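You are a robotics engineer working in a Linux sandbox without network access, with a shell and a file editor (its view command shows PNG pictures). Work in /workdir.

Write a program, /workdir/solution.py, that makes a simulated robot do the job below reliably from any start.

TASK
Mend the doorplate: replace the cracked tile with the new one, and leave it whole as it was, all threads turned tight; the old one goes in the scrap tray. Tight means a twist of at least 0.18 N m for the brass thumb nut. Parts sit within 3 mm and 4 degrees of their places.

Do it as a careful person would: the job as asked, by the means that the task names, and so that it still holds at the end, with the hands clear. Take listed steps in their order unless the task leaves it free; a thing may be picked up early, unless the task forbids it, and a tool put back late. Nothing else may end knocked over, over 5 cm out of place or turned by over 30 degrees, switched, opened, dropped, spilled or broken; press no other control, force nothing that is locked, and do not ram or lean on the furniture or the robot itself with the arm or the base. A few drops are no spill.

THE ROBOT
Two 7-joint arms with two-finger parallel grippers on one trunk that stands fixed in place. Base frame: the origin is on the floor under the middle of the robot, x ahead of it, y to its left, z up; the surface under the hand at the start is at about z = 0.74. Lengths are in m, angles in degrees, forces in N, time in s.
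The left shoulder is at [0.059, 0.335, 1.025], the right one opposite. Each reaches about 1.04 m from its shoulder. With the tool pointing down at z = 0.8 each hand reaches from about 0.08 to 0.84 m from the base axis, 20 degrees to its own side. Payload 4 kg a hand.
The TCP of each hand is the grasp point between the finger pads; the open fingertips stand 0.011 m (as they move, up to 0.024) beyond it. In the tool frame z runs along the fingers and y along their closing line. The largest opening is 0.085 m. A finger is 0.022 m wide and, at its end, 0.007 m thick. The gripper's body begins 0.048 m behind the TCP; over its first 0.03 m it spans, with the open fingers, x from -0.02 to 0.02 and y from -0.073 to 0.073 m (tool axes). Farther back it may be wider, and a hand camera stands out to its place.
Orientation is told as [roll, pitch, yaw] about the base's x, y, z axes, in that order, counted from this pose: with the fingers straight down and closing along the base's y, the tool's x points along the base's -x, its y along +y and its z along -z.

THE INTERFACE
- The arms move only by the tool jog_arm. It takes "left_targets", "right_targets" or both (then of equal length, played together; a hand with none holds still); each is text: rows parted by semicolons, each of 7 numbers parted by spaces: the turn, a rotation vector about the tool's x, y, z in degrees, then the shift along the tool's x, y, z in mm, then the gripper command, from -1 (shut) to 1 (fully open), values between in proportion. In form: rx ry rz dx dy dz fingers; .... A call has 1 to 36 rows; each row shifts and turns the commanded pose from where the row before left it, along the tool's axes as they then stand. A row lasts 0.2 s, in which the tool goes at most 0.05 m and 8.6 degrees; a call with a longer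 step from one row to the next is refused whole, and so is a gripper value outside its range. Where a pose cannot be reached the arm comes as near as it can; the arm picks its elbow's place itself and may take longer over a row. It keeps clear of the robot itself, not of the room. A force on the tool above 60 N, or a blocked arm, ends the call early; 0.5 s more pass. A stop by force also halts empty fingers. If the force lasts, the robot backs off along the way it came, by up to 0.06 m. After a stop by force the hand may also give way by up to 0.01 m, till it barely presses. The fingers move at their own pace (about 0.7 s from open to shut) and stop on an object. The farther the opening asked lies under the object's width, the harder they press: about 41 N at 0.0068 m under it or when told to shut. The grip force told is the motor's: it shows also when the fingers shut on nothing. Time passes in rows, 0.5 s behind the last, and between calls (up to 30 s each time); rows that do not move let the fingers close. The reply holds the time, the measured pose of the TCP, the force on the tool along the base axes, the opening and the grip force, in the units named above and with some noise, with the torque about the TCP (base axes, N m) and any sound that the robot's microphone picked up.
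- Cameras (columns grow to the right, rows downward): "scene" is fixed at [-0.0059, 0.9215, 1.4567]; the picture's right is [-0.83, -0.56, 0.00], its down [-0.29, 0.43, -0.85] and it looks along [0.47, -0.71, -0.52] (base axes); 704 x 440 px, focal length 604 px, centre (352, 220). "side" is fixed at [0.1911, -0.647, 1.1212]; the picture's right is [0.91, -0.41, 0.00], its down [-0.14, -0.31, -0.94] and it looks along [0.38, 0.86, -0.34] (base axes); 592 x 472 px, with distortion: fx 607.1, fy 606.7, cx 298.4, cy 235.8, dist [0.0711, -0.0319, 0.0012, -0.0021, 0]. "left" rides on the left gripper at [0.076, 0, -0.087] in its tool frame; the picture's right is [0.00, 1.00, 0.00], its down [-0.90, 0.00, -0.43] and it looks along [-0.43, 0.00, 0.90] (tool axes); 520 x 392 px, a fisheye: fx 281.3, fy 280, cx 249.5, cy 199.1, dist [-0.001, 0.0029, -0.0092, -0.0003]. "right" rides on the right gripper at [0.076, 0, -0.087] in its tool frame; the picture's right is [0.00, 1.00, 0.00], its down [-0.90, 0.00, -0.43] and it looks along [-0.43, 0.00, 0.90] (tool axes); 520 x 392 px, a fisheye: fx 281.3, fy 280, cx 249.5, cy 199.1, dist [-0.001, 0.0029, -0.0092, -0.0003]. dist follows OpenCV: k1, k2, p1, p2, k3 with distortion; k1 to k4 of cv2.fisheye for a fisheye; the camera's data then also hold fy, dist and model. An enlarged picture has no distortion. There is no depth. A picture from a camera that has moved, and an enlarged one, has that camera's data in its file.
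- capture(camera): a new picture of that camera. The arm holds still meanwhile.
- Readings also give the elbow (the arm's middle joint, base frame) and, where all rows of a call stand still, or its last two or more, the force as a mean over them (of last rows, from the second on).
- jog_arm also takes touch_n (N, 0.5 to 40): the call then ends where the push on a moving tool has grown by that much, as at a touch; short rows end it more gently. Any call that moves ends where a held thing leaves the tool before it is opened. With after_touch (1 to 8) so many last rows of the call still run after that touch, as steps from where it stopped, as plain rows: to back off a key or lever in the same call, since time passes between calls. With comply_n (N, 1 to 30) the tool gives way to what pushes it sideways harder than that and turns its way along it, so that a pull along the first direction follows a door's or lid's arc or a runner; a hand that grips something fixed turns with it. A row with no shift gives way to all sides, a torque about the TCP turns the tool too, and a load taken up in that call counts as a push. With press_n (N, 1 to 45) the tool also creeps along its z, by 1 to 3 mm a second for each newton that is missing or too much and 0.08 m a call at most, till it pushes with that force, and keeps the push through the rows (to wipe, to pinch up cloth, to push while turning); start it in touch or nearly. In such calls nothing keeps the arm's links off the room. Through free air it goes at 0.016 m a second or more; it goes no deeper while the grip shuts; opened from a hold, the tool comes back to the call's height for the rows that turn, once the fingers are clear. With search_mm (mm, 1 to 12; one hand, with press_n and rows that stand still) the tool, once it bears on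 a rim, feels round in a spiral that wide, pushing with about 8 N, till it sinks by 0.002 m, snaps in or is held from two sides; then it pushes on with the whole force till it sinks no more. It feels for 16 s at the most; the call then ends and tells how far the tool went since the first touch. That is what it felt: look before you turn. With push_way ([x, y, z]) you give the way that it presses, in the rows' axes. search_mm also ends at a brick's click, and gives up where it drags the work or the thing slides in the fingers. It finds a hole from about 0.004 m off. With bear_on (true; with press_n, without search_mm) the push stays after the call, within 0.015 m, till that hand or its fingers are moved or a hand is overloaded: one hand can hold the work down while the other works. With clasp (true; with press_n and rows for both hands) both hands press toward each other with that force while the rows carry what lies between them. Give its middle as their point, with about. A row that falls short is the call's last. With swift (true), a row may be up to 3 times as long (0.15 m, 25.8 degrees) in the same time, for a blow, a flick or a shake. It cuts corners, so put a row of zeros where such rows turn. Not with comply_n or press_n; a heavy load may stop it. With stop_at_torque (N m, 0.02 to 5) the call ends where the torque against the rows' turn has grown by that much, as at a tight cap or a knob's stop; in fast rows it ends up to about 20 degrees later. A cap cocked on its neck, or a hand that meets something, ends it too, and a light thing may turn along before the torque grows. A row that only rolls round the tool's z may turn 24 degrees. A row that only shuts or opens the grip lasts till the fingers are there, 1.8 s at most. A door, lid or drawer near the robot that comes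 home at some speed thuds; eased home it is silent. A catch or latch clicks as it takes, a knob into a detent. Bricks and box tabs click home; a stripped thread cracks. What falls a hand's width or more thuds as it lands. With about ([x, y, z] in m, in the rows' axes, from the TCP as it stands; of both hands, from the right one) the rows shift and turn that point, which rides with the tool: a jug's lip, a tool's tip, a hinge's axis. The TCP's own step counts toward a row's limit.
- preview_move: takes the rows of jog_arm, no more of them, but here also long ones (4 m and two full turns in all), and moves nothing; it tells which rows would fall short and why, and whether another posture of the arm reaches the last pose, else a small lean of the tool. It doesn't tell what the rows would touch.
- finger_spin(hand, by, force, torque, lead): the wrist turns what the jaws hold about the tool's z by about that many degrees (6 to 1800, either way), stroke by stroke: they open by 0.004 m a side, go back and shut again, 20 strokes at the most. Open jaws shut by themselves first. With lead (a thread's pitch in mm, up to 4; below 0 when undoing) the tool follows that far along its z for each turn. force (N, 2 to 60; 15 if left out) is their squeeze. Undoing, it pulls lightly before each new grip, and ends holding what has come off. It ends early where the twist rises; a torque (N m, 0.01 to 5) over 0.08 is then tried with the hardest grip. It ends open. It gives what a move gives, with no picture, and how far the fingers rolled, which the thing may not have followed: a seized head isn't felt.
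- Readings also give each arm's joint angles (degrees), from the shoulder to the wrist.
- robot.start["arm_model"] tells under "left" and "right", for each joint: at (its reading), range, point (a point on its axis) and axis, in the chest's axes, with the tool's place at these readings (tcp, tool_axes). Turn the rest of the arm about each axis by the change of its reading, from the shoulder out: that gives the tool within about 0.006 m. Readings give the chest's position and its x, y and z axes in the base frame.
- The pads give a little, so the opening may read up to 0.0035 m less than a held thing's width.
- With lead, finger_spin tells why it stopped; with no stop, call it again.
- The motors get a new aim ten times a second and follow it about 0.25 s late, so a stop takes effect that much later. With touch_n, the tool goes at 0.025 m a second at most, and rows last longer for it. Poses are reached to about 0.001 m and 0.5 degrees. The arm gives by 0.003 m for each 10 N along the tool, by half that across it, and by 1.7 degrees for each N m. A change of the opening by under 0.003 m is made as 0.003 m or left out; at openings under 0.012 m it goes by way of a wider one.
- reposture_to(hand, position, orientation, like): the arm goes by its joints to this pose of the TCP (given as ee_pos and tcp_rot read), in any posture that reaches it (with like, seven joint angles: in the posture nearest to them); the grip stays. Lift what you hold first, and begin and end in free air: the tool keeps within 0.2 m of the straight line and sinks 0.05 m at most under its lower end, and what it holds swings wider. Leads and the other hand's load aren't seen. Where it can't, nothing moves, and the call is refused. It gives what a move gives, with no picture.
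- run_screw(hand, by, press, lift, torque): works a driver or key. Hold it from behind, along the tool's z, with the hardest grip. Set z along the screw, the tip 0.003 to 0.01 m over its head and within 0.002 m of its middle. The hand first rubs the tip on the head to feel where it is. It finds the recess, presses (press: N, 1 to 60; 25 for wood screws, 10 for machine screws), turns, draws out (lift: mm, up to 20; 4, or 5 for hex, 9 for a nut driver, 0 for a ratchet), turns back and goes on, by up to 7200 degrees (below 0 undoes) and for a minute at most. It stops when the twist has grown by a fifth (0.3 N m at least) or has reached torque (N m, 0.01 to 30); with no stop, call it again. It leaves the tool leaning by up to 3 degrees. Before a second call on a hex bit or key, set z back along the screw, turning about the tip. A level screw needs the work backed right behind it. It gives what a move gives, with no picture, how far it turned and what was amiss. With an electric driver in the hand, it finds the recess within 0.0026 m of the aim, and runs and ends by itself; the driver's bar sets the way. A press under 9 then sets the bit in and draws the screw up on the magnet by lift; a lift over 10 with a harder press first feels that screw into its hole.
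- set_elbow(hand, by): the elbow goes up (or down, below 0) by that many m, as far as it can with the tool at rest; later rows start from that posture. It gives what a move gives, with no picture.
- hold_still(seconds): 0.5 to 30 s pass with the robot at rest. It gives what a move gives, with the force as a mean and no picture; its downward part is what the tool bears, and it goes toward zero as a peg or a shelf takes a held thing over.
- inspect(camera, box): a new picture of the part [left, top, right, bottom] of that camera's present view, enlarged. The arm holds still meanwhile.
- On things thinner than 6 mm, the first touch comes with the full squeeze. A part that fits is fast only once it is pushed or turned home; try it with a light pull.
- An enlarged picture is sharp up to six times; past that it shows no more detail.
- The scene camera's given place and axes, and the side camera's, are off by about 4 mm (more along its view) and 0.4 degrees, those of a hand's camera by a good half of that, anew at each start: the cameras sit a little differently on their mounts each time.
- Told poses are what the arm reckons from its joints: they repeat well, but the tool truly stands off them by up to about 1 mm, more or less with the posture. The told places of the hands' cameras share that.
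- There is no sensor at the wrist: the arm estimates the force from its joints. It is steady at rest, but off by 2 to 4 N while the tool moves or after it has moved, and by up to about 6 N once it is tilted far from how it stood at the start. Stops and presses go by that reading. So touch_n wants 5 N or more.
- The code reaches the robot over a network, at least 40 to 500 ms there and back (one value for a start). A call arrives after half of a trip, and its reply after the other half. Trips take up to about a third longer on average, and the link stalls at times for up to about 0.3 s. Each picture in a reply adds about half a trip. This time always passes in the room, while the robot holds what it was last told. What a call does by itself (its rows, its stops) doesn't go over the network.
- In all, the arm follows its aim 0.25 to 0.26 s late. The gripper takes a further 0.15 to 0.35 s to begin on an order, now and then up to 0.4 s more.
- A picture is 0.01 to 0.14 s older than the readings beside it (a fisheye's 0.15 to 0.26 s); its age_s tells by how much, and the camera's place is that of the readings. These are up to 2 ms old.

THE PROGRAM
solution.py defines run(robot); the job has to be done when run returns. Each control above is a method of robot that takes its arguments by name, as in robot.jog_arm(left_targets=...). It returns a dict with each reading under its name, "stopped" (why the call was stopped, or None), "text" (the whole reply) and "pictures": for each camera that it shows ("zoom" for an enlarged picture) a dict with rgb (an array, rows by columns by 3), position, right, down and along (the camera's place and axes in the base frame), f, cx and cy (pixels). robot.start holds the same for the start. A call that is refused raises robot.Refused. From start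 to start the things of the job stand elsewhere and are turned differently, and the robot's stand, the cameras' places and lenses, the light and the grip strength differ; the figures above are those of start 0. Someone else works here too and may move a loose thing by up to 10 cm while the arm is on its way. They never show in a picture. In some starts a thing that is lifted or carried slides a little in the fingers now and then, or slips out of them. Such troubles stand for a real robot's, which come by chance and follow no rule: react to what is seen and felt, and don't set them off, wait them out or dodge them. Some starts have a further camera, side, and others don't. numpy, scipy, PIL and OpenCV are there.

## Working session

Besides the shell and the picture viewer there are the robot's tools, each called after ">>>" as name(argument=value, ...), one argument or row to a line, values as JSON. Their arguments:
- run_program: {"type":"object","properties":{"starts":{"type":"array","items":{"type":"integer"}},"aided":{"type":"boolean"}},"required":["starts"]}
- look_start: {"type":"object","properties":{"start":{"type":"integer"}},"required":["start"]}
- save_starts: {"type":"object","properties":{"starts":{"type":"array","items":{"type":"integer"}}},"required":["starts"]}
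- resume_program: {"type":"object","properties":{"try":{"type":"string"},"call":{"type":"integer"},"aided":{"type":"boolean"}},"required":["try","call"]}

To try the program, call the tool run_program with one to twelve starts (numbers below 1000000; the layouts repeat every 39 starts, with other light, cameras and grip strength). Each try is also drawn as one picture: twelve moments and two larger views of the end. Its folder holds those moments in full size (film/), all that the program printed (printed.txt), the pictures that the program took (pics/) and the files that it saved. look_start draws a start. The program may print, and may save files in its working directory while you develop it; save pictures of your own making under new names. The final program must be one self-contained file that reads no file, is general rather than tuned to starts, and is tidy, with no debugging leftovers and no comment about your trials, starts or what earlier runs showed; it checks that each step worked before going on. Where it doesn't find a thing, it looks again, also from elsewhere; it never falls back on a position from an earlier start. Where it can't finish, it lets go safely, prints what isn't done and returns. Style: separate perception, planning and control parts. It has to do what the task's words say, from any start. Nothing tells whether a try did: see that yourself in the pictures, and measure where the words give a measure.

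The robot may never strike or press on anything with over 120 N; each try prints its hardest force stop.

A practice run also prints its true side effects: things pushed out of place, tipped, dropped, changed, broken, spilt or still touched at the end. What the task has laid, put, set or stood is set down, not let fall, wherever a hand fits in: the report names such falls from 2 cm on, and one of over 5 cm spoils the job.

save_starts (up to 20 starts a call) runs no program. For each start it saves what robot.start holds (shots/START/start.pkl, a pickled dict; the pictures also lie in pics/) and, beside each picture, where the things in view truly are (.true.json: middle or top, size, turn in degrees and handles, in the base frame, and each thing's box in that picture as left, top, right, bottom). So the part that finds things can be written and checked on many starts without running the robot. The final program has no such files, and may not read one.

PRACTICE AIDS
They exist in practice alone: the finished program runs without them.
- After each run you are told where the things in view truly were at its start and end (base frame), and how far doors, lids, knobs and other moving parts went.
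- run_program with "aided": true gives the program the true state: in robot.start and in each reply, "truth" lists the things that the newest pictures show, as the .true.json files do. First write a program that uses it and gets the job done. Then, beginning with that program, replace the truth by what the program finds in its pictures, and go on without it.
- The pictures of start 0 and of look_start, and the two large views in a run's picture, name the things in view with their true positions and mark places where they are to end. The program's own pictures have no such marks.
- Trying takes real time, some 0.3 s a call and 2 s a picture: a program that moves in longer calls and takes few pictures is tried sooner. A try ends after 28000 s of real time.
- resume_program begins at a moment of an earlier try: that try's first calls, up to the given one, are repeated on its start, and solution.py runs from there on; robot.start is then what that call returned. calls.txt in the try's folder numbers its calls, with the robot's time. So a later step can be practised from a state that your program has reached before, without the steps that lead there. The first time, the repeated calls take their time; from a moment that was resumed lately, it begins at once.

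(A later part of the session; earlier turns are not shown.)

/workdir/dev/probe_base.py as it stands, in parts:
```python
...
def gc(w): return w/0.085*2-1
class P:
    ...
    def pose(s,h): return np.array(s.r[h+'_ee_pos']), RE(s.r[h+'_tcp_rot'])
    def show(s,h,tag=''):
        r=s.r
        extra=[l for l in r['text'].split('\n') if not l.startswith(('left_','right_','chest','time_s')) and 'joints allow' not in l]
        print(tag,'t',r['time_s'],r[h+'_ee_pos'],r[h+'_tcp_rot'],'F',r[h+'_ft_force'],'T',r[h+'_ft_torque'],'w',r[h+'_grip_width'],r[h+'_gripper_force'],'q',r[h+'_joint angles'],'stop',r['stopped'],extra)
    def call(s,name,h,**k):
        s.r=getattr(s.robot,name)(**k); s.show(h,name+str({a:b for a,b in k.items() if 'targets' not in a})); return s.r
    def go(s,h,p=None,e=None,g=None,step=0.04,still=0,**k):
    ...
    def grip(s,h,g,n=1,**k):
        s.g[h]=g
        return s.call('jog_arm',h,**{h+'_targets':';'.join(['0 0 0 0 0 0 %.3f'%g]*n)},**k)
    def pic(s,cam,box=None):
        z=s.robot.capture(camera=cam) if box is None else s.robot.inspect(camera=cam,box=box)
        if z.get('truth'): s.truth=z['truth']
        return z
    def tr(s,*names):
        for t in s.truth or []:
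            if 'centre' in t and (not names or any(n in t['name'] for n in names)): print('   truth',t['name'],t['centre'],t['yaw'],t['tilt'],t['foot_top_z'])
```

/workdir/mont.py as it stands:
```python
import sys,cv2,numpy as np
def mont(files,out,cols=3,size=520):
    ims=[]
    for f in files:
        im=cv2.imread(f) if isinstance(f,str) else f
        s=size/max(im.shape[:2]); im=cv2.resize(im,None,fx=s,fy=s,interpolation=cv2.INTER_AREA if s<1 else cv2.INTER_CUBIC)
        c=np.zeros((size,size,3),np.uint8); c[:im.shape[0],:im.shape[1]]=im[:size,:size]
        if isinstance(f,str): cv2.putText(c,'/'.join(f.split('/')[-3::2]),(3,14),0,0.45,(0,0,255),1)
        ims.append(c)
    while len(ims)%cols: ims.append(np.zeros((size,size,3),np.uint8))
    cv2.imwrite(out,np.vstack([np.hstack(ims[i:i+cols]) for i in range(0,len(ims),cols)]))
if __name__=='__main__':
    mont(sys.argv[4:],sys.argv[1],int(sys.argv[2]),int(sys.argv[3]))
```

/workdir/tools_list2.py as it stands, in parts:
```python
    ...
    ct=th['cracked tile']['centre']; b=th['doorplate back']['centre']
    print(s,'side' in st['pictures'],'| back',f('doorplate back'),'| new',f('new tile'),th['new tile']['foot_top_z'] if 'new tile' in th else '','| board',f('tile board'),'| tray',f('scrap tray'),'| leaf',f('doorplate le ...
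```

>>> resume_program(
  try="004_start0",
  call=14,
  aided=true,
)

```text
start 0: the program ran to its end; ended at 245 s after 5 calls; force stops 0; side effects: tiled nut is still touched; picture: runs/005_start0/film.png
truly, at the start (base frame, m): doorplate back middle [0.53, 0.012, 0.762], turned -91.0 degrees; new tile middle [0.483, -0.213, 0.752], turned -20.0 degrees; number five tile middle [0.53, 0.061, 0.758], turned -91.0 degrees; number three tile middle [0.529, -0.037, 0.758], turned -91.0 degrees; tile frame middle [0.53, 0.012, 0.769], turned -91.0 degrees; brass thumb nut middle [0.531, 0.103, 0.78], turned -91.0 degrees; brass thumb nut middle [0.528, -0.079, 0.78], turned -91.0 degrees; cracked tile middle [0.53, 0.012, 0.758], turned -91.0 degrees; scrap tray top [0.561, 0.283, 0.744], turned -79.0 degrees; scrap tray middle [0.561, 0.283, 0.752], turned -79.0 degrees; tile board middle [0.584, -0.306, 0.748], turned -93.0 degrees; doorplate leaflet middle [0.794, 0.101, 0.873], turned -86.0 degrees
truly, at the end (base frame, m): doorplate back middle [0.529, 0.01, 0.762], turned -91.0 degrees; new tile middle [0.483, -0.213, 0.752], turned -20.0 degrees; number five tile middle [0.53, 0.059, 0.758], turned -91.0 degrees; number three tile middle [0.528, -0.039, 0.758], turned -91.0 degrees; tile frame middle [0.529, 0.01, 0.769], turned -91.0 degrees; brass thumb nut middle [0.53, 0.101, 0.78], turned -91.0 degrees; brass thumb nut middle [0.527, -0.081, 0.792], turned 38.0 degrees; cracked tile middle [0.529, 0.01, 0.758], turned -91.0 degrees; scrap tray top [0.561, 0.283, 0.744], turned -79.0 degrees; tile board middle [0.584, -0.306, 0.748], turned -93.0 degrees; scrap tray middle [0.561, 0.283, 0.752], turned -79.0 degrees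; doorplate leaflet middle [0.794, 0.101, 0.873], turned -86.0 degrees
finger_spin{'hand': 'right', 'by': -720, 'lead': -1.0, 'force': 15} t 191.3 [0.5269, -0.0808, 0.8025] [-0.5, -0.8, 49.0] F [1.4, -2.1, 2.6] T [0.25, 0.19, -0.05] w 0.0384 0.1 q [0.4, 56.7, -52.2, 87.2, 49.8, 60.4, 163.7] stop None ['fingers rolled: -680.0', 'strokes: 5']
   truth doorplate back [0.529, 0.011, 0.762] -91.0 0 [0.74, 0.784]
   truth brass thumb nut [0.531, 0.102, 0.78] -91.0 0 [0.773, 0.788]
   truth brass thumb nut [0.528, -0.08, 0.785] -137.0 0 [0.778, 0.793]
finger_spin{'hand': 'right', 'by': -720, 'lead': -1.0, 'force': 15} t 243.7 [0.5268, -0.0812, 0.8091] [-0.2, -0.8, 49.1] F [1.8, -0.6, 0.6] T [-0.06, 0.18, -0.26] w 0.0252 40.2 q [-0.1, 56.3, -52.9, 87.0, 49.2, 61.1, 164.4] stop it has come off its thread and is still held ['fingers rolled: -540.0', 'strokes: 4', 'stopped: it has come off its thread and is still held']
   truth doorplate back [0.529, 0.01, 0.762] -91.0 0 [0.74, 0.784]
   truth brass thumb nut [0.53, 0.101, 0.78] -91.0 0 [0.773, 0.788]
   truth brass thumb nut [0.527, -0.081, 0.792] 38.0 1 [0.785, 0.8]
time_s: 243.7
left_ee_pos: [0.4501, 0.3498, 1.0001]
left_tcp_rot: [0.0, 0.0, 0.0]
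left_ft_force: [-0.5, -1.2, -0.2]
left_ft_torque: [0.09, -0.17, 0.16]
left_grip_width: 0.0852
left_gripper_force: 0.1
left_joint angles: [-32.4, 18.0, -38.5, 98.2, 12.0, 67.9, 170.7]
left_elbow: [0.1631, 0.403, 1.4261]
right_ee_pos: [0.5268, -0.0812, 0.8091]
right_tcp_rot: [-0.2, -0.8, 49.1]
right_ft_force: [1.8, -0.6, 0.6]
right_ft_torque: [-0.06, 0.18, -0.26]
right_grip_width: 0.0252
right_gripper_force: 40.2
right_joint angles: [-0.1, 56.3, -52.9, 87.0, 49.2, 61.1, 164.4]
right_elbow: [0.4069, -0.3379, 1.2629]
chest position: [0.0001, 0.0001, 1.0248]
chest axes: [[1.0, 0.0, 0.0], [0.0, 1.0, 0.0], [0.0, 0.0, 1.0]]
fingers rolled: -540.0
strokes: 4
stopped: it has come off its thread and is still held
```

```bash
cd /workdir; ls runs; cat runs/005*/printed.txt; cat runs/005*/calls.txt
```

```text
003_start0
004_start0
005_start0
finger_spin{'hand': 'right', 'by': -720, 'lead': -1.0, 'force': 15} t 191.3 [0.5269, -0.0808, 0.8025] [-0.5, -0.8, 49.0] F [1.4, -2.1, 2.6] T [0.25, 0.19, -0.05] w 0.0384 0.1 q [0.4, 56.7, -52.2, 87.2, 49.8, 60.4, 163.7] stop None ['fingers rolled: -680.0', 'strokes: 5']
   truth doorplate back [0.529, 0.011, 0.762] -91.0 0 [0.74, 0.784]
   truth brass thumb nut [0.531, 0.102, 0.78] -91.0 0 [0.773, 0.788]
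   truth brass thumb nut [0.528, -0.08, 0.785] -137.0 0 [0.778, 0.793]
finger_spin{'hand': 'right', 'by': -720, 'lead': -1.0, 'force': 15} t 243.7 [0.5268, -0.0812, 0.8091] [-0.2, -0.8, 49.1] F [1.8, -0.6, 0.6] T [-0.06, 0.18, -0.26] w 0.0252 40.2 q [-0.1, 56.3, -52.9, 87.0, 49.2, 61.1, 164.4] stop it has come off its thread and is still held ['fingers rolled: -540.0', 'strokes: 4', 'stopped: it has come off its thread and is still held']
   truth doorplate back [0.529, 0.01, 0.762] -91.0 0 [0.74, 0.784]
   truth brass thumb nut [0.53, 0.101, 0.78] -91.0 0 [0.773, 0.788]
   truth brass thumb nut [0.527, -0.081, 0.792] 38.0 1 [0.785, 0.8]
time_s: 243.7
left_ee_pos: [0.4501, 0.3498, 1.0001]
left_tcp_rot: [0.0, 0.0, 0.0]
left_ft_force: [-0.5, -1.2, -0.2]
left_ft_torque: [0.09, -0.17, 0.16]
left_grip_width: 0.0852
left_gripper_force: 0.1
left_joint angles: [-32.4, 18.0, -38.5, 98.2, 12.0, 67.9, 170.7]
left_elbow: [0.1631, 0.403, 1.4261]
right_ee_pos: [0.5268, -0.0812, 0.8091]
right_tcp_rot: [-0.2, -0.8, 49.1]
right_ft_force: [1.8, -0.6, 0.6]
right_ft_torque: [-0.06, 0.18, -0.26]
right_grip_width: 0.0252
right_gripper_force: 40.2
right_joint angles: [-0.1, 56.3, -52.9, 87.0, 49.2, 61.1, 164.4]
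right_elbow: [0.4069, -0.3379, 1.2629]
chest position: [0.0001, 0.0001, 1.0248]
chest axes: [[1.0, 0.0, 0.0], [0.0, 1.0, 0.0], [0.0, 0.0, 1.0]]
fingers rolled: -540.0
strokes: 4
stopped: it has come off its thread and is still held
1 1.6 s jog_arm
2 4.8 s jog_arm
3 6.0 s jog_arm
4 7.0 s jog_arm
5 7.3 s inspect
6 9.1 s jog_arm
7 10.1 s jog_arm
8 10.5 s inspect
9 52.0 s finger_spin
10 52.2 s inspect
11 52.7 s inspect
12 128.2 s finger_spin
13 128.5 s inspect
14 128.9 s inspect
15 191.3 s finger_spin
16 191.7 s inspect
17 243.7 s finger_spin
18 243.9 s inspect
19 244.4 s inspect
```

```bash
cd /workdir; cat dev/probe_base.py > solution.py; cat >> solution.py <<'E'
def run(robot):
    s=P(robot); h='right'
    s.go('left',[0.45,0.35,1.0],[0,0,0])
    n=np.array([0.5284,-0.079,0.799])
    s.go(h,n+[0,0,0.04],[0,0,-91],g=gc(0.036))
    def roll(a,g,per=24,dz=0,**k):
        m=int(np.ceil(abs(a)/per))
        return s.call('jog_arm',h,**{h+'_targets':';'.join(['0 0 %.3f 0 0 %.3f %.3f'%(a/m,dz/m,g)]*m)},**k)
    roll(180,gc(0.036)); roll(-280,gc(0.036)); 
    try: roll(280,gc(0.036),dz=0.8)
    except robot.Refused as e: print(e); roll(280,gc(0.036))
    try: roll(-280,gc(0.036),per=70,swift=True)
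    except robot.Refused as e: print(e); roll(-280,gc(0.036),per=25.5,swift=True)
    roll(280,gc(0.036))
    for i in range(4):
        s.go(h,n+[0,0,0.04],[0,0,-271]) 
    s.go(h,n,[0,0,-271])
    s.go(h,n,[0,0,-271])
    for i in range(9):
        s.grip(h,gc(0.020))
        roll(-280,gc(0.020))
        s.grip(h,gc(0.034))
        roll(280,gc(0.034))
        s.go(h,n+[0,0,0.00078*(i+1)],[0,0,-271])
        if i in (0,4,7,8): s.pic('side',[300,280,420,370]); s.tr('nut','back')
E
```

```text
(no output)
```

>>> run_program(
  starts=[0],
  aided=true,
)

```text
start 0: the program ran to its end; ended at 158 s after 63 calls; force stops 0; side effects: none; picture: runs/006_start0/film.png
truly, at the start (base frame, m): doorplate back middle [0.53, 0.012, 0.762], turned -91.0 degrees; new tile middle [0.483, -0.213, 0.752], turned -20.0 degrees; number five tile middle [0.53, 0.061, 0.758], turned -91.0 degrees; number three tile middle [0.529, -0.037, 0.758], turned -91.0 degrees; tile frame middle [0.53, 0.012, 0.769], turned -91.0 degrees; brass thumb nut middle [0.531, 0.103, 0.78], turned -91.0 degrees; brass thumb nut middle [0.528, -0.079, 0.78], turned -91.0 degrees; cracked tile middle [0.53, 0.012, 0.758], turned -91.0 degrees; scrap tray top [0.561, 0.283, 0.744], turned -79.0 degrees; scrap tray middle [0.561, 0.283, 0.752], turned -79.0 degrees; tile board middle [0.584, -0.306, 0.748], turned -93.0 degrees; doorplate leaflet middle [0.794, 0.101, 0.873], turned -86.0 degrees
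truly, at the end (base frame, m): doorplate back middle [0.529, 0.011, 0.762], turned -90.0 degrees; new tile middle [0.483, -0.213, 0.752], turned -20.0 degrees; number five tile middle [0.529, 0.06, 0.758], turned -90.0 degrees; number three tile middle [0.529, -0.038, 0.758], turned -90.0 degrees; tile frame middle [0.529, 0.011, 0.769], turned -90.0 degrees; brass thumb nut middle [0.53, 0.102, 0.78], turned -90.0 degrees; brass thumb nut middle [0.529, -0.08, 0.786], turned -148.0 degrees; cracked tile middle [0.529, 0.011, 0.758], turned -90.0 degrees; scrap tray top [0.561, 0.283, 0.744], turned -79.0 degrees; tile board middle [0.584, -0.306, 0.748], turned -93.0 degrees; scrap tray middle [0.561, 0.283, 0.752], turned -79.0 degrees; doorplate leaflet middle [0.794, 0.101, 0.873], turned -86.0 degrees
8 [0.5276, -0.0786, 0.8034] [0.2, 0.1, 89.1] F [2.6, -2.2, 2.0] T [0.28, 0.33, -0.09] w 0.0345 0.0 q [59.5, 57.4, 59.4, 88.3, -52.5, 65.8, -79.7] stop None []
jog_arm{} t 130.8 [0.5281, -0.0799, 0.8043] [0.2, 0.1, 89.2] F [2.1, -1.6, 1.4] T [0.13, 0.28, -0.15] w 0.0345 0.1 q [59.3, 57.2, 59.3, 88.2, -52.3, 65.8, -79.5] stop None []
jog_arm{} t 132.8 [0.5282, -0.0797, 0.8044] [0.2, 0.1, 88.8] F [1.3, -1.6, 1.4] T [0.12, 0.22, -0.19] w 0.0252 23.4 q [59.3, 57.3, 59.4, 88.1, -52.4, 65.9, -80.0] stop None []
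jog_arm{} t 137.4 [0.5287, -0.0802, 0.805] [0.0, 0.1, 9.1] F [-1.5, -2.3, 4.0] T [-0.02, 0.06, -0.15] w 0.0241 20.1 q [-3.9, 64.8, -66.9, 85.3, 61.3, 71.4, 117.8] stop None []
jog_arm{} t 138.7 [0.528, -0.0792, 0.8036] [0.0, 0.1, 9.1] F [1.4, -1.6, 2.2] T [0.09, 0.1, -0.08] w 0.0345 0.1 q [-3.8, 64.8, -66.7, 85.4, 61.3, 71.2, 117.6] stop None []
jog_arm{} t 143.3 [0.5282, -0.0791, 0.8046] [-0.2, -0.1, 88.6] F [1.5, -2.9, 1.3] T [0.36, 0.25, -0.18] w 0.0345 0.0 q [59.1, 56.6, 58.3, 88.6, -51.8, 64.7, -80.5] stop None []
jog_arm{} t 144.3 [0.5282, -0.0799, 0.8053] [0.3, 0.2, 89.3] F [1.4, -1.8, 1.0] T [0.19, 0.12, -0.05] w 0.0345 0.1 q [58.8, 56.7, 58.1, 88.0, -51.2, 65.3, -80.2] stop None []
   truth doorplate back [0.529, 0.011, 0.762] -90.0 0 [0.74, 0.784]
   truth brass thumb nut [0.53, 0.102, 0.78] -90.0 0 [0.773, 0.788]
   truth brass thumb nut [0.529, -0.08, 0.786] -59.0 0 [0.779, 0.794]
jog_arm{} t 146.2 [0.5283, -0.0798, 0.8054] [0.3, 0.2, 89.3] F [1.3, -1.6, 1.1] T [0.13, 0.08, -0.08] w 0.0252 23.5 q [58.8, 56.6, 58.1, 88.0, -51.2, 65.3, -80.2] stop None []
jog_arm{} t 150.8 [0.5287, -0.0795, 0.8054] [-0.1, 0.2, 9.4] F [0.8, -2.1, 2.4] T [0.24, 0.09, -0.1] w 0.0241 20.3 q [-1.7, 60.7, -59.6, 85.2, 55.0, 66.6, 121.6] stop None []
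jog_arm{} t 152.2 [0.5287, -0.0794, 0.8051] [-0.1, 0.1, 9.4] F [0.6, -1.9, 2.5] T [0.21, 0.05, -0.14] w 0.0345 0.0 q [-1.7, 60.7, -59.5, 85.2, 54.9, 66.5, 121.5] stop None []
jog_arm{} t 156.9 [0.5287, -0.0783, 0.8049] [0.3, 0.2, 89.0] F [1.1, -0.6, 1.4] T [0.1, -0.06, -0.08] w 0.0345 0.1 q [59.4, 57.5, 59.7, 87.8, -52.6, 66.4, -79.9] stop None []
jog_arm{} t 157.9 [0.528, -0.0795, 0.8062] [-0.1, -0.1, 89.2] F [1.1, -1.2, 0.8] T [0.17, 0.08, -0.01] w 0.0345 0.1 q [59.6, 57.0, 59.7, 88.6, -52.7, 65.7, -79.2] stop None []
   truth doorplate back [0.529, 0.011, 0.762] -90.0 0 [0.74, 0.784]
   truth brass thumb nut [0.53, 0.102, 0.78] -90.0 0 [0.773, 0.788]
   truth brass thumb nut [0.529, -0.08, 0.786] -148.0 0 [0.779, 0.794]
```

```bash
cd /workdir; cat runs/006*/printed.txt | cut -c1-230
```

```text
jog_arm{} t 1.6 [0.4497, 0.3504, 1.0003] [0.0, -0.1, 0.0] F [-0.3, -0.4, 0.0] T [0.12, -0.13, -0.01] w 0.0852 0.1 q [-32.5, 17.9, -38.5, 98.3, 11.9, 67.8, 170.9] stop None []
jog_arm{} t 4.8 [0.5283, -0.0799, 0.8385] [-0.1, 0.1, -91.0] F [0.9, -1.1, 3.4] T [0.09, 0.03, -0.11] w 0.0368 0.0 q [15.9, 44.0, -20.9, 84.8, 17.5, 54.5, 47.5] stop None []
jog_arm{} t 8.1 [0.5283, -0.0797, 0.8394] [-0.1, -0.1, 88.8] F [1.9, -1.8, 2.3] T [0.22, 0.15, -0.21] w 0.0368 0.0 q [61.8, 56.9, 66.5, 87.1, -53.9, 72.1, -78.9] stop None []
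jog_arm{} t 12.8 [0.5284, -0.0801, 0.8392] [0.1, 0.0, 9.0] F [1.6, -1.8, 1.4] T [0.17, 0.14, -0.19] w 0.0368 0.1 q [-2.9, 58.7, -62.9, 84.0, 53.7, 70.5, 122.1] stop None []
jog_arm{} t 17.4 [0.5278, -0.0791, 0.8373] [-0.1, 0.0, 88.8] F [1.3, -1.3, 1.8] T [0.08, 0.02, -0.16] w 0.0368 0.0 q [60.1, 54.5, 61.3, 87.0, -50.0, 68.8, -81.5] stop None []
row 1 steps farther than a row can; nothing moved
jog_arm{'swift': True} t 22.5 [0.529, -0.0803, 0.8379] [0.2, 0.0, 9.0] F [1.4, -3.3, 1.4] T [0.42, 0.17, -0.16] w 0.0368 0.0 q [-3.0, 58.9, -63.1, 84.0, 54.0, 70.4, 122.0] stop None []
jog_arm{} t 27.4 [0.5284, -0.0793, 0.8377] [0.2, 0.0, 88.9] F [1.6, -1.5, 1.1] T [0.11, 0.18, -0.14] w 0.0368 0.0 q [59.8, 54.5, 61.0, 86.6, -49.6, 69.1, -81.6] stop None []
jog_arm{} t 28.4 [0.5284, -0.0797, 0.8385] [-0.2, -0.3, 89.0] F [1.5, -1.0, 1.5] T [0.01, 0.17, -0.14] w 0.0368 0.1 q [59.9, 54.1, 60.9, 87.2, -49.8, 68.5, -81.2] stop None []
jog_arm{} t 29.4 [0.5286, -0.0785, 0.839] [0.0, 0.4, 89.1] F [1.6, -1.0, 1.8] T [-0.04, 0.19, -0.24] w 0.0368 0.2 q [60.2, 54.4, 61.1, 86.5, -49.2, 69.0, -82.0] stop None []
jog_arm{} t 30.5 [0.5282, -0.0789, 0.8389] [0.3, 0.0, 89.1] F [1.2, -1.4, 1.4] T [0.1, 0.11, -0.2] w 0.0368 0.1 q [59.8, 54.3, 60.9, 86.5, -49.4, 69.2, -81.7] stop None []
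jog_arm{} t 31.5 [0.5282, -0.079, 0.8389] [-0.2, -0.3, 89.1] F [1.1, -1.3, 2.1] T [0.0, 0.09, -0.18] w 0.0368 0.0 q [60.0, 54.0, 60.9, 87.2, -49.7, 68.5, -81.3] stop None []
jog_arm{} t 32.4 [0.5287, -0.0795, 0.7998] [-0.1, 0.3, 88.6] F [0.6, -0.9, 2.6] T [0.05, 0.05, -0.15] w 0.0368 0.1 q [59.2, 57.3, 58.4, 88.5, -52.1, 64.6, -80.5] stop None []
jog_arm{} t 33.5 [0.5282, -0.0795, 0.7989] [0.1, -0.1, 89.1] F [0.6, -1.0, 2.3] T [-0.03, 0.03, -0.18] w 0.0368 0.0 q [58.8, 57.2, 58.0, 88.5, -52.2, 64.6, -79.7] stop None []
jog_arm{} t 35.5 [0.5281, -0.0796, 0.799] [0.1, -0.1, 89.1] F [0.5, -1.1, 2.3] T [-0.02, 0.03, -0.18] w 0.026 24.7 q [58.8, 57.2, 58.0, 88.5, -52.2, 64.6, -79.7] stop None []
jog_arm{} t 40.1 [0.5285, -0.0799, 0.7991] [0.0, 0.0, 9.2] F [0.7, -3.9, 3.5] T [0.17, 0.42, 0.0] w 0.026 23.6 q [-0.9, 59.8, -56.7, 85.8, 53.4, 64.1, 122.2] stop None []
jog_arm{} t 42.0 [0.5283, -0.0795, 0.7989] [0.0, -0.1, 9.3] F [1.9, -1.6, 0.9] T [0.07, 0.29, -0.14] w 0.0335 0.2 q [-0.8, 59.7, -56.6, 85.9, 53.4, 64.0, 122.3] stop None []
jog_arm{} t 46.6 [0.5292, -0.0787, 0.7985] [-0.2, -0.3, 89.0] F [1.1, -1.7, 1.7] T [0.15, 0.09, -0.23] w 0.0335 0.1 q [59.2, 57.5, 58.8, 88.7, -53.1, 64.7, -79.2] stop None []
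jog_arm{} t 47.7 [0.5277, -0.0797, 0.7999] [0.3, 0.0, 89.2] F [-0.4, -1.0, 1.4] T [0.17, -0.06, -0.2] w 0.0335 0.0 q [59.0, 57.4, 58.7, 88.4, -52.5, 65.3, -79.4] stop None []
   truth doorplate back [0.53, 0.011, 0.762] -91.0 0 [0.74, 0.784]
   truth brass thumb nut [0.531, 0.102, 0.78] -91.0 0 [0.773, 0.788]
   truth brass thumb nut [0.529, -0.08, 0.781] -173.0 0 [0.774, 0.789]
jog_arm{} t 50.2 [0.5282, -0.0798, 0.7998] [0.3, 0.0, 89.2] F [-0.1, -1.2, 2.2] T [0.18, -0.07, -0.2] w 0.0256 23.5 q [58.9, 57.5, 58.6, 88.3, -52.5, 65.3, -79.5] stop None []
jog_arm{} t 54.9 [0.5276, -0.0797, 0.8006] [-0.3, 0.2, 9.4] F [-1.0, -2.5, 3.6] T [0.01, 0.05, -0.17] w 0.0256 22.8 q [-0.7, 59.7, -56.7, 85.5, 53.2, 64.7, 122.5] stop None []
jog_arm{} t 56.3 [0.5276, -0.0797, 0.7993] [-0.3, 0.2, 9.3] F [0.1, -1.3, 2.2] T [0.02, -0.01, -0.19] w 0.0348 0.1 q [-0.6, 59.8, -56.5, 85.6, 53.2, 64.5, 122.4] stop None []
jog_arm{} t 60.9 [0.5273, -0.0793, 0.8] [0.1, 0.0, 88.8] F [0.8, -1.1, 2.2] T [0.07, -0.03, -0.1] w 0.0348 0.0 q [58.2, 56.1, 56.0, 88.5, -50.4, 63.4, -81.2] stop None []
jog_arm{} t 62.0 [0.528, -0.0791, 0.8006] [0.2, 0.1, 89.1] F [0.9, -0.9, 1.2] T [0.06, -0.03, -0.18] w 0.0348 0.1 q [58.0, 56.1, 55.9, 88.2, -50.1, 63.6, -81.2] stop None []
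jog_arm{} t 63.5 [0.528, -0.0792, 0.8005] [0.2, 0.1, 89.6] F [0.9, -0.4, 1.1] T [-0.07, -0.04, -0.22] w 0.0241 20.2 q [57.9, 56.0, 55.8, 88.2, -50.0, 63.5, -80.7] stop None []
jog_arm{} t 68.2 [0.5275, -0.0791, 0.8013] [-0.3, -0.1, 9.4] F [0.9, -1.5, 5.2] T [-0.01, 0.23, -0.18] w 0.0241 19.9 q [0.5, 58.0, -53.5, 85.9, 50.6, 62.5, 123.9] stop None []
jog_arm{} t 69.6 [0.5288, -0.0795, 0.8003] [-0.3, -0.1, 9.5] F [2.1, -0.7, 2.5] T [0.05, 0.35, -0.11] w 0.0345 0.1 q [0.5, 58.1, -53.4, 85.7, 50.6, 62.4, 124.1] stop None []
jog_arm{} t 74.3 [0.5289, -0.0792, 0.8008] [0.1, 0.2, 89.3] F [1.1, -1.7, 2.0] T [0.25, 0.01, -0.15] w 0.0345 0.0 q [57.4, 55.4, 54.3, 88.1, -48.7, 62.6, -81.9] stop None []
jog_arm{} t 75.3 [0.5289, -0.0788, 0.8013] [0.1, 0.2, 89.0] F [0.7, -1.7, 2.4] T [0.21, 0.01, -0.16] w 0.0345 0.1 q [57.4, 55.4, 54.3, 88.0, -48.6, 62.7, -82.4] stop None []
jog_arm{} t 77.4 [0.5281, -0.0784, 0.8017] [0.1, 0.1, 89.1] F [-0.3, -0.2, 2.8] T [0.31, -0.04, -0.14] w 0.0252 24.1 q [57.4, 55.3, 54.2, 88.2, -48.6, 62.6, -82.2] stop None []
jog_arm{} t 82.0 [0.5277, -0.0785, 0.8019] [-0.1, -0.1, 9.3] F [0.4, -2.3, 3.8] T [0.33, 0.11, -0.09] w 0.0241 19.4 q [-1.7, 61.1, -59.8, 85.8, 55.9, 66.2, 120.5] stop None []
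jog_arm{} t 83.5 [0.5278, -0.0788, 0.8012] [-0.1, -0.1, 9.2] F [1.1, -2.4, 1.4] T [0.23, 0.13, -0.11] w 0.0345 0.0 q [-1.7, 61.0, -59.6, 85.9, 55.9, 66.1, 120.4] stop None []
jog_arm{} t 88.2 [0.5283, -0.079, 0.8009] [-0.2, -0.1, 89.1] F [-0.1, -0.7, 2.2] T [-0.02, -0.26, -0.13] w 0.0345 0.0 q [59.9, 58.1, 60.5, 88.7, -54.0, 65.9, -78.6] stop None []
jog_arm{} t 89.2 [0.5281, -0.0791, 0.8024] [0.3, 0.3, 88.8] F [0.3, -0.3, 2.3] T [0.0, -0.08, -0.16] w 0.0345 0.0 q [59.8, 58.2, 60.6, 88.0, -53.5, 66.7, -79.5] stop None []
jog_arm{} t 91.3 [0.5279, -0.079, 0.8023] [0.3, 0.3, 88.8] F [-0.3, -0.6, 2.4] T [0.05, -0.14, -0.18] w 0.0252 23.8 q [59.8, 58.2, 60.5, 88.0, -53.5, 66.8, -79.5] stop None []
jog_arm{} t 96.0 [0.5289, -0.0796, 0.8028] [-0.2, 0.1, 9.1] F [-0.6, -2.5, 5.1] T [-0.01, 0.15, -0.16] w 0.0241 19.8 q [-2.6, 62.7, -62.6, 85.2, 58.1, 68.6, 119.5] stop None []
jog_arm{} t 97.3 [0.5281, -0.0786, 0.8016] [-0.2, 0.1, 9.0] F [1.5, -1.6, 2.6] T [0.16, 0.16, -0.07] w 0.0345 0.0 q [-2.4, 62.6, -62.4, 85.3, 58.1, 68.4, 119.2] stop None []
jog_arm{} t 102.1 [0.5286, -0.0789, 0.8027] [0.3, 0.1, 88.8] F [0.5, -2.4, 2.8] T [0.22, 0.04, -0.2] w 0.0345 0.2 q [60.3, 59.0, 62.4, 88.1, -55.1, 67.9, -78.4] stop None []
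jog_arm{} t 103.1 [0.5283, -0.079, 0.8027] [-0.1, -0.3, 89.0] F [-0.3, -2.0, 3.0] T [0.24, -0.11, -0.19] w 0.0345 0.0 q [60.4, 58.7, 62.2, 88.7, -55.4, 67.3, -77.8] stop None []
   truth doorplate back [0.53, 0.011, 0.762] -90.0 0 [0.74, 0.784]
   truth brass thumb nut [0.53, 0.102, 0.78] -90.0 0 [0.773, 0.788]
   truth brass thumb nut [0.529, -0.08, 0.784] -149.0 0 [0.777, 0.792]
jog_arm{} t 105.2 [0.5286, -0.0793, 0.8027] [-0.1, -0.2, 89.0] F [1.0, -3.7, 3.1] T [0.24, -0.08, -0.19] w 0.0252 23.8 q [60.4, 58.7, 62.2, 88.7, -55.3, 67.2, -77.8] stop None []
jog_arm{} t 109.8 [0.5273, -0.0788, 0.8031] [-0.1, -0.4, 9.5] F [1.2, -0.9, 3.8] T [0.23, 0.25, -0.02] w 0.0241 19.0 q [-0.7, 59.2, -56.6, 86.1, 53.2, 64.0, 122.2] stop None []
jog_arm{} t 111.2 [0.5283, -0.0788, 0.8021] [-0.1, -0.3, 9.4] F [2.1, -2.4, 1.6] T [0.29, 0.27, -0.09] w 0.0345 0.1 q [-0.7, 59.2, -56.4, 86.0, 53.2, 63.9, 122.3] stop None []
jog_arm{} t 115.8 [0.5289, -0.0789, 0.8028] [-0.3, -0.2, 89.2] F [1.6, -1.8, 2.7] T [0.11, 0.1, -0.1] w 0.0345 0.0 q [58.8, 56.4, 57.5, 88.7, -51.5, 64.0, -80.1] stop None []
jog_arm{} t 116.8 [0.5277, -0.0792, 0.8032] [0.2, 0.1, 89.3] F [1.2, -0.8, 2.0] T [0.03, 0.09, -0.23] w 0.0345 0.0 q [58.6, 56.5, 57.4, 88.3, -51.0, 64.6, -80.4] stop None []
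jog_arm{} t 118.9 [0.5273, -0.0791, 0.8033] [0.3, 0.1, 88.8] F [1.1, -0.8, 1.8] T [0.08, 0.08, -0.2] w 0.0252 23.4 q [58.7, 56.5, 57.5, 88.3, -51.1, 64.7, -80.8] stop None []
jog_arm{} t 123.7 [0.5282, -0.0797, 0.8034] [-0.3, 0.1, 9.0] F [1.9, -3.0, 1.7] T [0.14, 0.22, -0.09] w 0.0241 18.1 q [-1.5, 60.8, -59.4, 85.3, 55.2, 66.6, 120.8] stop None []
jog_arm{} t 125.1 [0.5276, -0.0787, 0.8034] [-0.3, 0.1, 8.9] F [2.1, -1.8, 2.2] T [0.26, 0.29, -0.12] w 0.0345 0.1 q [-1.4, 60.7, -59.3, 85.4, 55.2, 66.5, 120.7] stop None []
jog_arm{} t 129.8 [0.5276, -0.0786, 0.8034] [0.2, 0.1, 89.1] F [2.6, -2.2, 2.0] T [0.28, 0.33, -0.09] w 0.0345 0.0 q [59.5, 57.4, 59.4, 88.3, -52.5, 65.8, -79.7] stop None []
jog_arm{} t 130.8 [0.5281, -0.0799, 0.8043] [0.2, 0.1, 89.2] F [2.1, -1.6, 1.4] T [0.13, 0.28, -0.15] w 0.0345 0.1 q [59.3, 57.2, 59.3, 88.2, -52.3, 65.8, -79.5] stop None []
jog_arm{} t 132.8 [0.5282, -0.0797, 0.8044] [0.2, 0.1, 88.8] F [1.3, -1.6, 1.4] T [0.12, 0.22, -0.19] w 0.0252 23.4 q [59.3, 57.3, 59.4, 88.1, -52.4, 65.9, -80.0] stop None []
jog_arm{} t 137.4 [0.5287, -0.0802, 0.805] [0.0, 0.1, 9.1] F [-1.5, -2.3, 4.0] T [-0.02, 0.06, -0.15] w 0.0241 20.1 q [-3.9, 64.8, -66.9, 85.3, 61.3, 71.4, 117.8] stop None []
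jog_arm{} t 138.7 [0.528, -0.0792, 0.8036] [0.0, 0.1, 9.1] F [1.4, -1.6, 2.2] T [0.09, 0.1, -0.08] w 0.0345 0.1 q [-3.8, 64.8, -66.7, 85.4, 61.3, 71.2, 117.6] stop None []
jog_arm{} t 143.3 [0.5282, -0.0791, 0.8046] [-0.2, -0.1, 88.6] F [1.5, -2.9, 1.3] T [0.36, 0.25, -0.18] w 0.0345 0.0 q [59.1, 56.6, 58.3, 88.6, -51.8, 64.7, -80.5] stop None []
jog_arm{} t 144.3 [0.5282, -0.0799, 0.8053] [0.3, 0.2, 89.3] F [1.4, -1.8, 1.0] T [0.19, 0.12, -0.05] w 0.0345 0.1 q [58.8, 56.7, 58.1, 88.0, -51.2, 65.3, -80.2] stop None []
   truth doorplate back [0.529, 0.011, 0.762] -90.0 0 [0.74, 0.784]
   truth brass thumb nut [0.53, 0.102, 0.78] -90.0 0 [0.773, 0.788]
   truth brass thumb nut [0.529, -0.08, 0.786] -59.0 0 [0.779, 0.794]
jog_arm{} t 146.2 [0.5283, -0.0798, 0.8054] [0.3, 0.2, 89.3] F [1.3, -1.6, 1.1] T [0.13, 0.08, -0.08] w 0.0252 23.5 q [58.8, 56.6, 58.1, 88.0, -51.2, 65.3, -80.2] stop None []
jog_arm{} t 150.8 [0.5287, -0.0795, 0.8054] [-0.1, 0.2, 9.4] F [0.8, -2.1, 2.4] T [0.24, 0.09, -0.1] w 0.0241 20.3 q [-1.7, 60.7, -59.6, 85.2, 55.0, 66.6, 121.6] stop None []
jog_arm{} t 152.2 [0.5287, -0.0794, 0.8051] [-0.1, 0.1, 9.4] F [0.6, -1.9, 2.5] T [0.21, 0.05, -0.14] w 0.0345 0.0 q [-1.7, 60.7, -59.5, 85.2, 54.9, 66.5, 121.5] stop None []
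jog_arm{} t 156.9 [0.5287, -0.0783, 0.8049] [0.3, 0.2, 89.0] F [1.1, -0.6, 1.4] T [0.1, -0.06, -0.08] w 0.0345 0.1 q [59.4, 57.5, 59.7, 87.8, -52.6, 66.4, -79.9] stop None []
jog_arm{} t 157.9 [0.528, -0.0795, 0.8062] [-0.1, -0.1, 89.2] F [1.1, -1.2, 0.8] T [0.17, 0.08, -0.01] w 0.0345 0.1 q [59.6, 57.0, 59.7, 88.6, -52.7, 65.7, -79.2] stop None []
   truth doorplate back [0.529, 0.011, 0.762] -90.0 0 [0.74, 0.784]
   truth brass thumb nut [0.53, 0.102, 0.78] -90.0 0 [0.773, 0.788]
   truth brass thumb nut [0.529, -0.08, 0.786] -148.0 0 [0.779, 0.794]
```

```bash
cd /workdir; cat > dev/cam.py <<'E'
import numpy as np, cv2, json, pickle, glob
def project(c,P):
    d=np.asarray(P,float)-np.asarray(c['position'])
    x=d@np.asarray(c['right']); y=d@np.asarray(c['down']); z=d@np.asarray(c['along'])
    m=c.get('model'); fx=c['f']; fy=c.get('fy',fx)
    if m=='fisheye':
        r=np.hypot(x,y); th=np.arctan2(r,z); k=c['dist']; t2=th*th
        s=th*(1+t2*(k[0]+t2*(k[1]+t2*(k[2]+t2*k[3]))))/np.maximum(r,1e-9); a,b=x*s,y*s; ok=th<1.1
    else:
        ok=z>0.02; z=np.maximum(z,0.02); a,b=x/z,y/z
        if m=='radial':
            k1,k2,p1,p2,k3=c['dist']; r2=a*a+b*b; ok&=r2<0.8; s=1+r2*(k1+r2*(k2+r2*k3))
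            a,b=a*s+2*p1*a*b+p2*(r2+2*a*a), b*s+p1*(r2+2*b*b)+2*p2*a*b
    return np.stack([fx*a+c['cx'],fy*b+c['cy']],-1),ok
def ortho(c,z,x0,x1,y0,y1,res):
    X,Y=np.meshgrid(np.arange(x1,x0,-res),np.arange(y1,y0,-res),indexing='ij')
    uv,ok=project(c,np.stack([X,Y,np.full_like(X,z)],-1)); uv[~ok]=-100
    return cv2.remap(c['rgb'],uv[...,0].astype(np.float32),uv[...,1].astype(np.float32),cv2.INTER_LINEAR)
def load(f):
    c=json.load(open(f[:-4]+'.json')); c['rgb']=cv2.imread(f)[...,::-1].copy(); return c
def truth(s):
    th={}
    for f in glob.glob(f'/workdir/shots/{s}/pics/*.true.json'):
        for t in json.load(open(f))['things']:
            if 'centre' in t: th[t['name']]=t
    return th
E
python3 - <<'E'
import sys; sys.path.insert(0,'/workdir/dev')
from cam import *
ims=[]
for s in range(39):
    st=pickle.load(open(f'/workdir/shots/{s}/start.pkl','rb'))
    a=ortho(st['pictures']['left'],0.74,0.1,1.15,-0.75,0.55,0.004); b=ortho(st['pictures']['right'],0.74,0.1,1.15,-0.75,0.55,0.004)
    ym=(st['left_ee_pos'][1]+st['right_ee_pos'][1])/2; k=int((0.55-ym)/0.004)
    a[:,k:]=b[:,k:]; a=a[...,::-1].copy()
    for y,col in((-0.335,(0,255,0)),(0.335,(255,0,0))):
        cv2.circle(a,(int((0.55-y)/0.004),int((1.15-0.059)/0.004)),int(0.725/0.004),col,1)
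    cv2.putText(a,str(s),(5,25),0,0.8,(0,0,255),2); ims.append(a)
ims.append(ims[0]*0)
for k in(0,20): cv2.imwrite(f'/workdir/pics/ortho{k}.png',np.vstack([np.hstack(ims[i:i+5]) for i in range(k,k+20,5)]))
E
```

```text
(no output)
```

View /workdir/pics/ortho0.png

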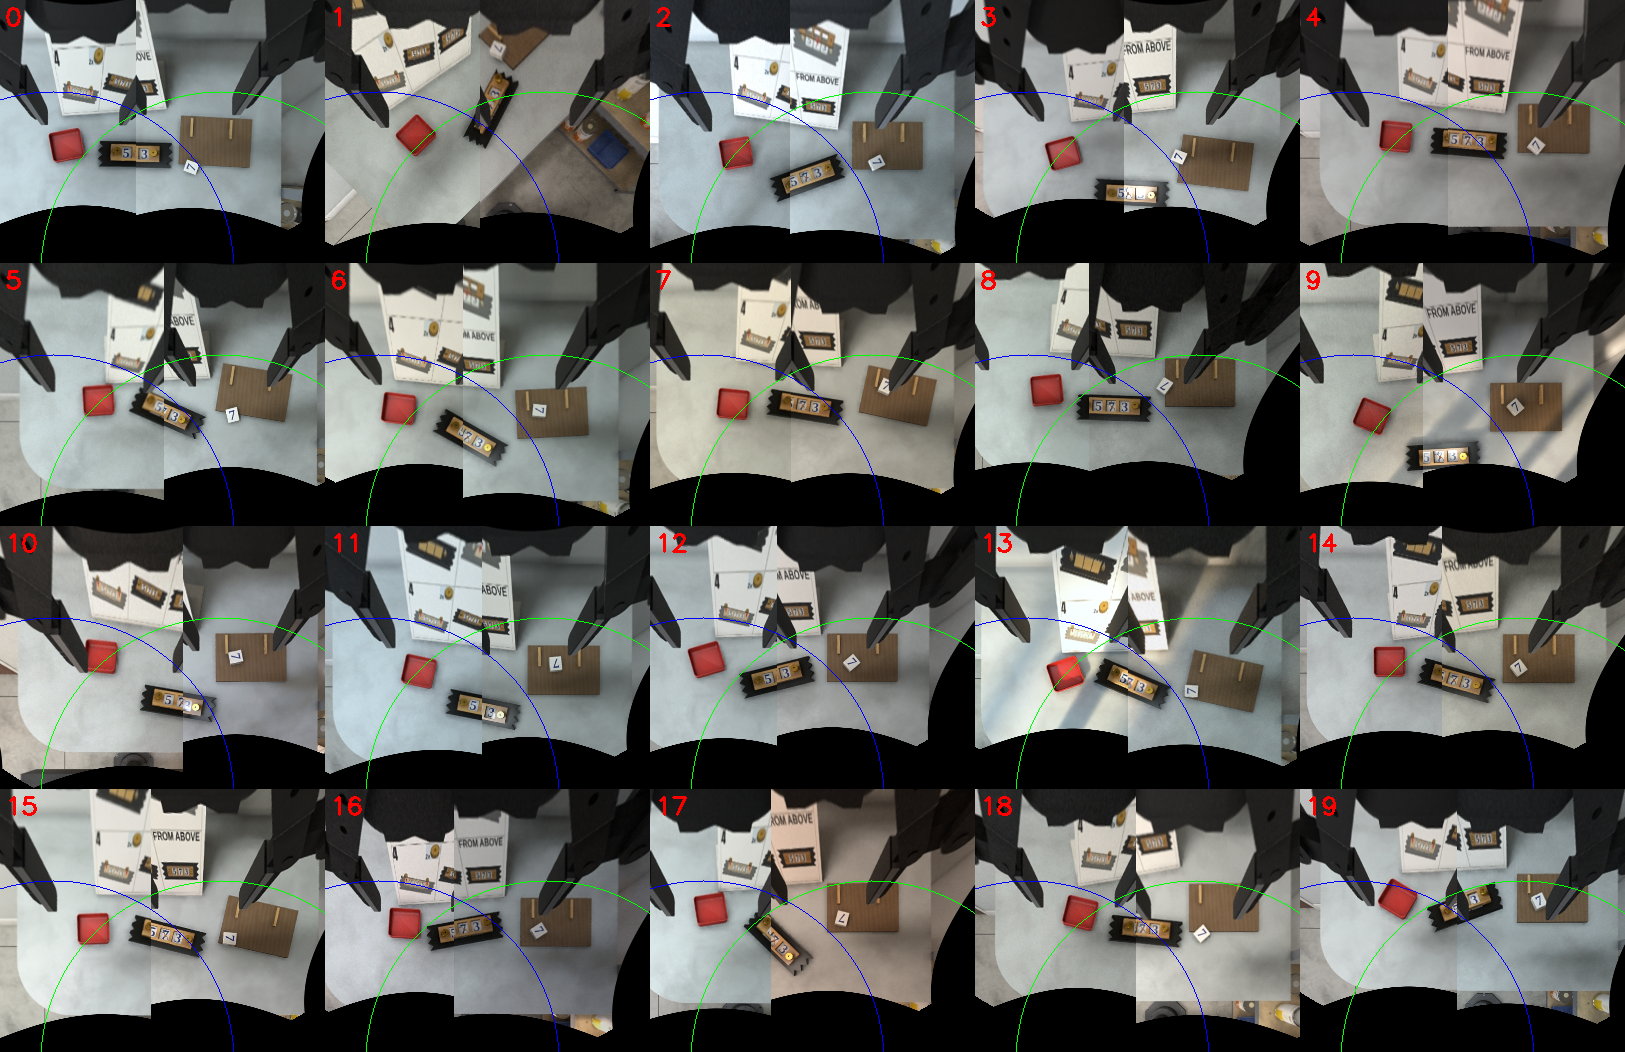

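View /workdir/pics/ortho20.png

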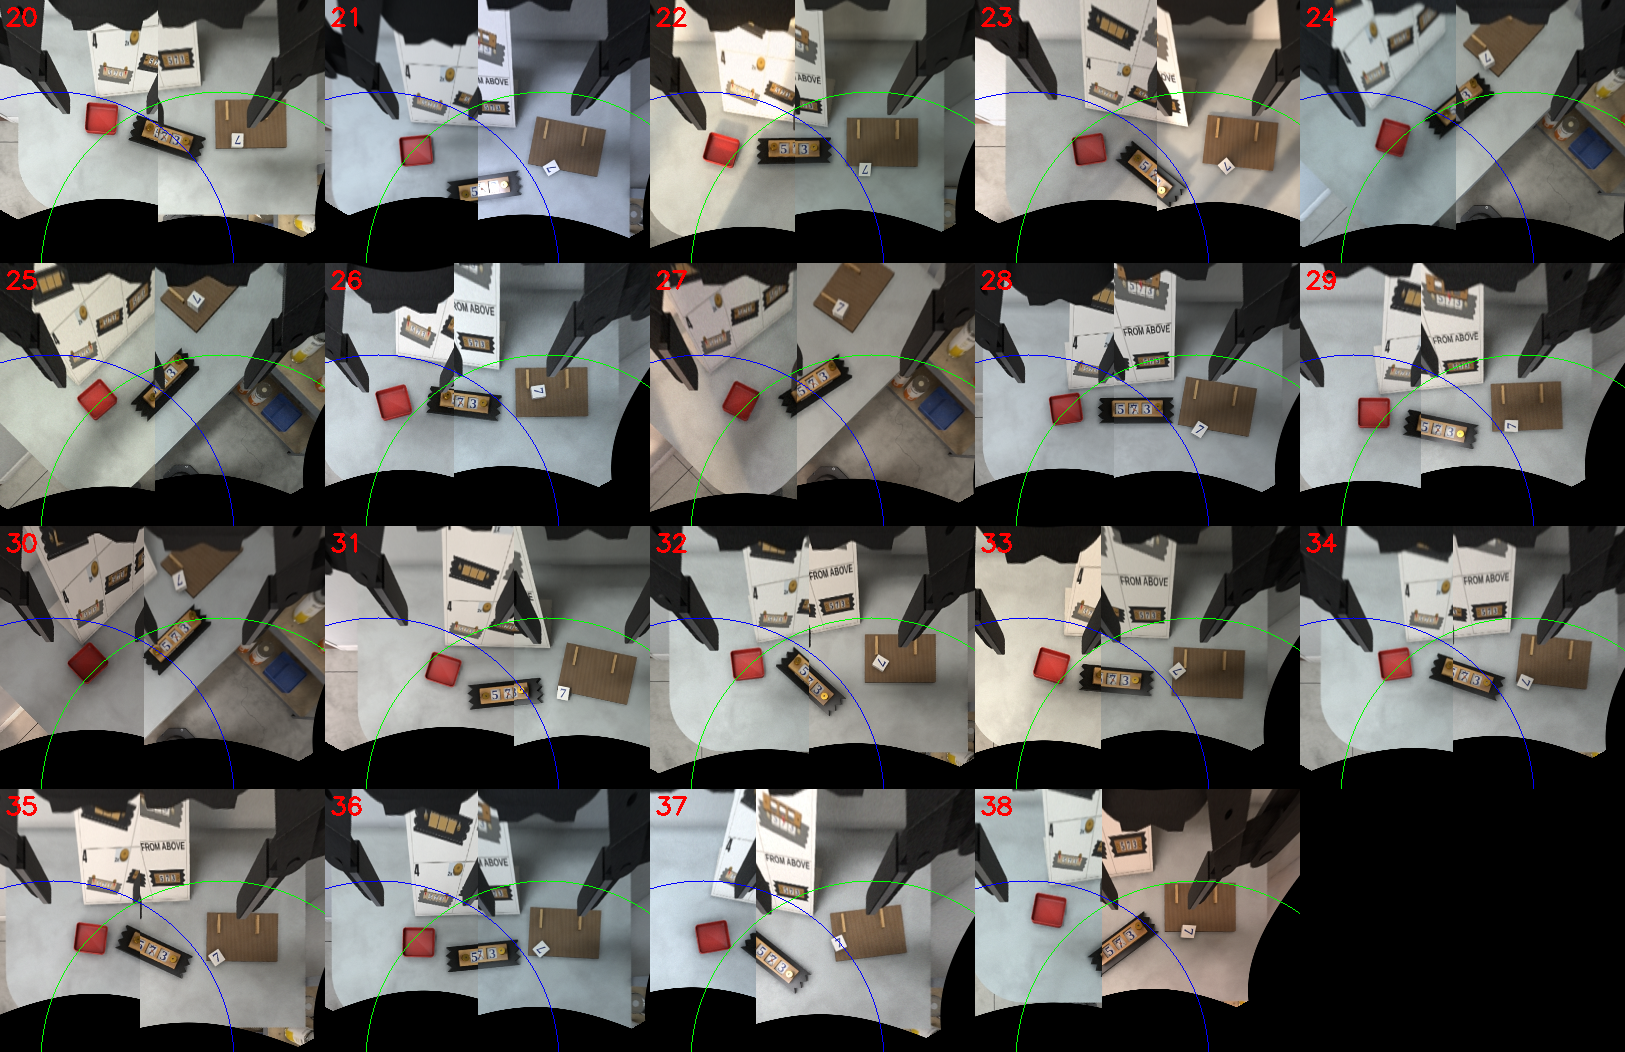

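```bash
cd /workdir; cat dev/probe_base.py > solution.py; cat >> solution.py <<'E'
def run(robot):
    s=P(robot); h='right'
    def raw(rows,**k): return s.call('jog_arm',h,**{h+'_targets':';'.join(' '.join('%.3f'%v for v in r) for r in rows)},**k)
    s.grip(h,gc(0.018))
    p,_=s.pose(h)
    s.go(h,p+[0,0,0.03],step=0.01)
    s.pic(h,[170,130,330,290]); s.pic('side',[300,260,420,350]); s.tr('nut','back')
    g=s.g[h]
    print('tiny')
    for d in ([0,0,0],[0,0,0],[.3,0,0],[.3,0,0],[.3,0,0],[.3,0,0],[-.3,0,0],[-.3,0,0],[0,.3,0],[0,.3,0],[0,.3,0],[0,0,.3],[0,0,.3],[0,0,.3],[0,0,-5],[0,0,5],[0,0,-5],[0,0,5]):
        print(d,end=' '); raw([[0,0,0,*d,g]])
    s.go(h,[0.42,-0.12,0.83],[0,0,0+89])
    s.go(h,[0.42,-0.12,0.775])
    s.go(h,[0.42,-0.12,0.760],touch_n=5,step=0.003)
    s.pic(h,[170,130,330,290])
    s.grip(h,gc(0.04))
    s.go(h,[0.42,-0.12,0.84])
    s.pic(h,[170,100,330,260]);s.tr('nut')
    n=np.array([0.530,0.102,0.799])
    s.go(h,n+[0,0,0.04],[0,0,-100],g=gc(0.034))
    s.go(h,n+[0,0,0.04],[0,0,-270])
    s.go(h,n,[0,0,-270])
    for i in range(8):
        a=312; m=13; c=gc(0.019); o=gc(0.033)
        raw([[0]*6+[c]]+[[0,0,-a/m,0,0,-a/360/m,c]]*m+[[0]*6+[o]]+[[0,0,a/m,0,0,0,o]]*m)
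    s.grip(h,gc(0.018))
    p,_=s.pose(h)
    s.go(h,p+[0,0,0.03],step=0.005,touch_n=8)
    s.pic(h,[170,130,330,290]);s.tr('nut','back')
E
sed -i "s/'q',r\[h+'_joint angles'\],//" solution.py dev/probe_base.py
```

```text
(no output)
```

>>> resume_program(
  try="006_start0",
  call=63,
  aided=true,
)

```text
refused: call: 1 to 62 in that try
```

```bash
cd /workdir; head -34 runs/007*/printed.txt | cut -c1-200;  python3 mont.py pics/m.png 3 450 runs/007*/pics/*zoom.png
```

```text
head: cannot open 'runs/007*/printed.txt' for reading: No such file or directory
[ WARN:0@0.008] global loadsave.cpp:275 findDecoder imread_('runs/007*/pics/*zoom.png'): can't open/read file: check file path/integrity
Traceback (most recent call last):
  File "/workdir/mont.py", line 13, in <module>
    mont(sys.argv[4:],sys.argv[1],int(sys.argv[2]),int(sys.argv[3]))
    ~~~~^^^^^^^^^^^^^^^^^^^^^^^^^^^^^^^^^^^^^^^^^^^^^^^^^^^^^^^^^^^^
  File "/workdir/mont.py", line 6, in mont
    s=size/max(im.shape[:2]); im=cv2.resize(im,None,fx=s,fy=s,interpolation=cv2.INTER_AREA if s<1 else cv2.INTER_CUBIC)
               ^^^^^^^^
AttributeError: 'NoneType' object has no attribute 'shape'
```

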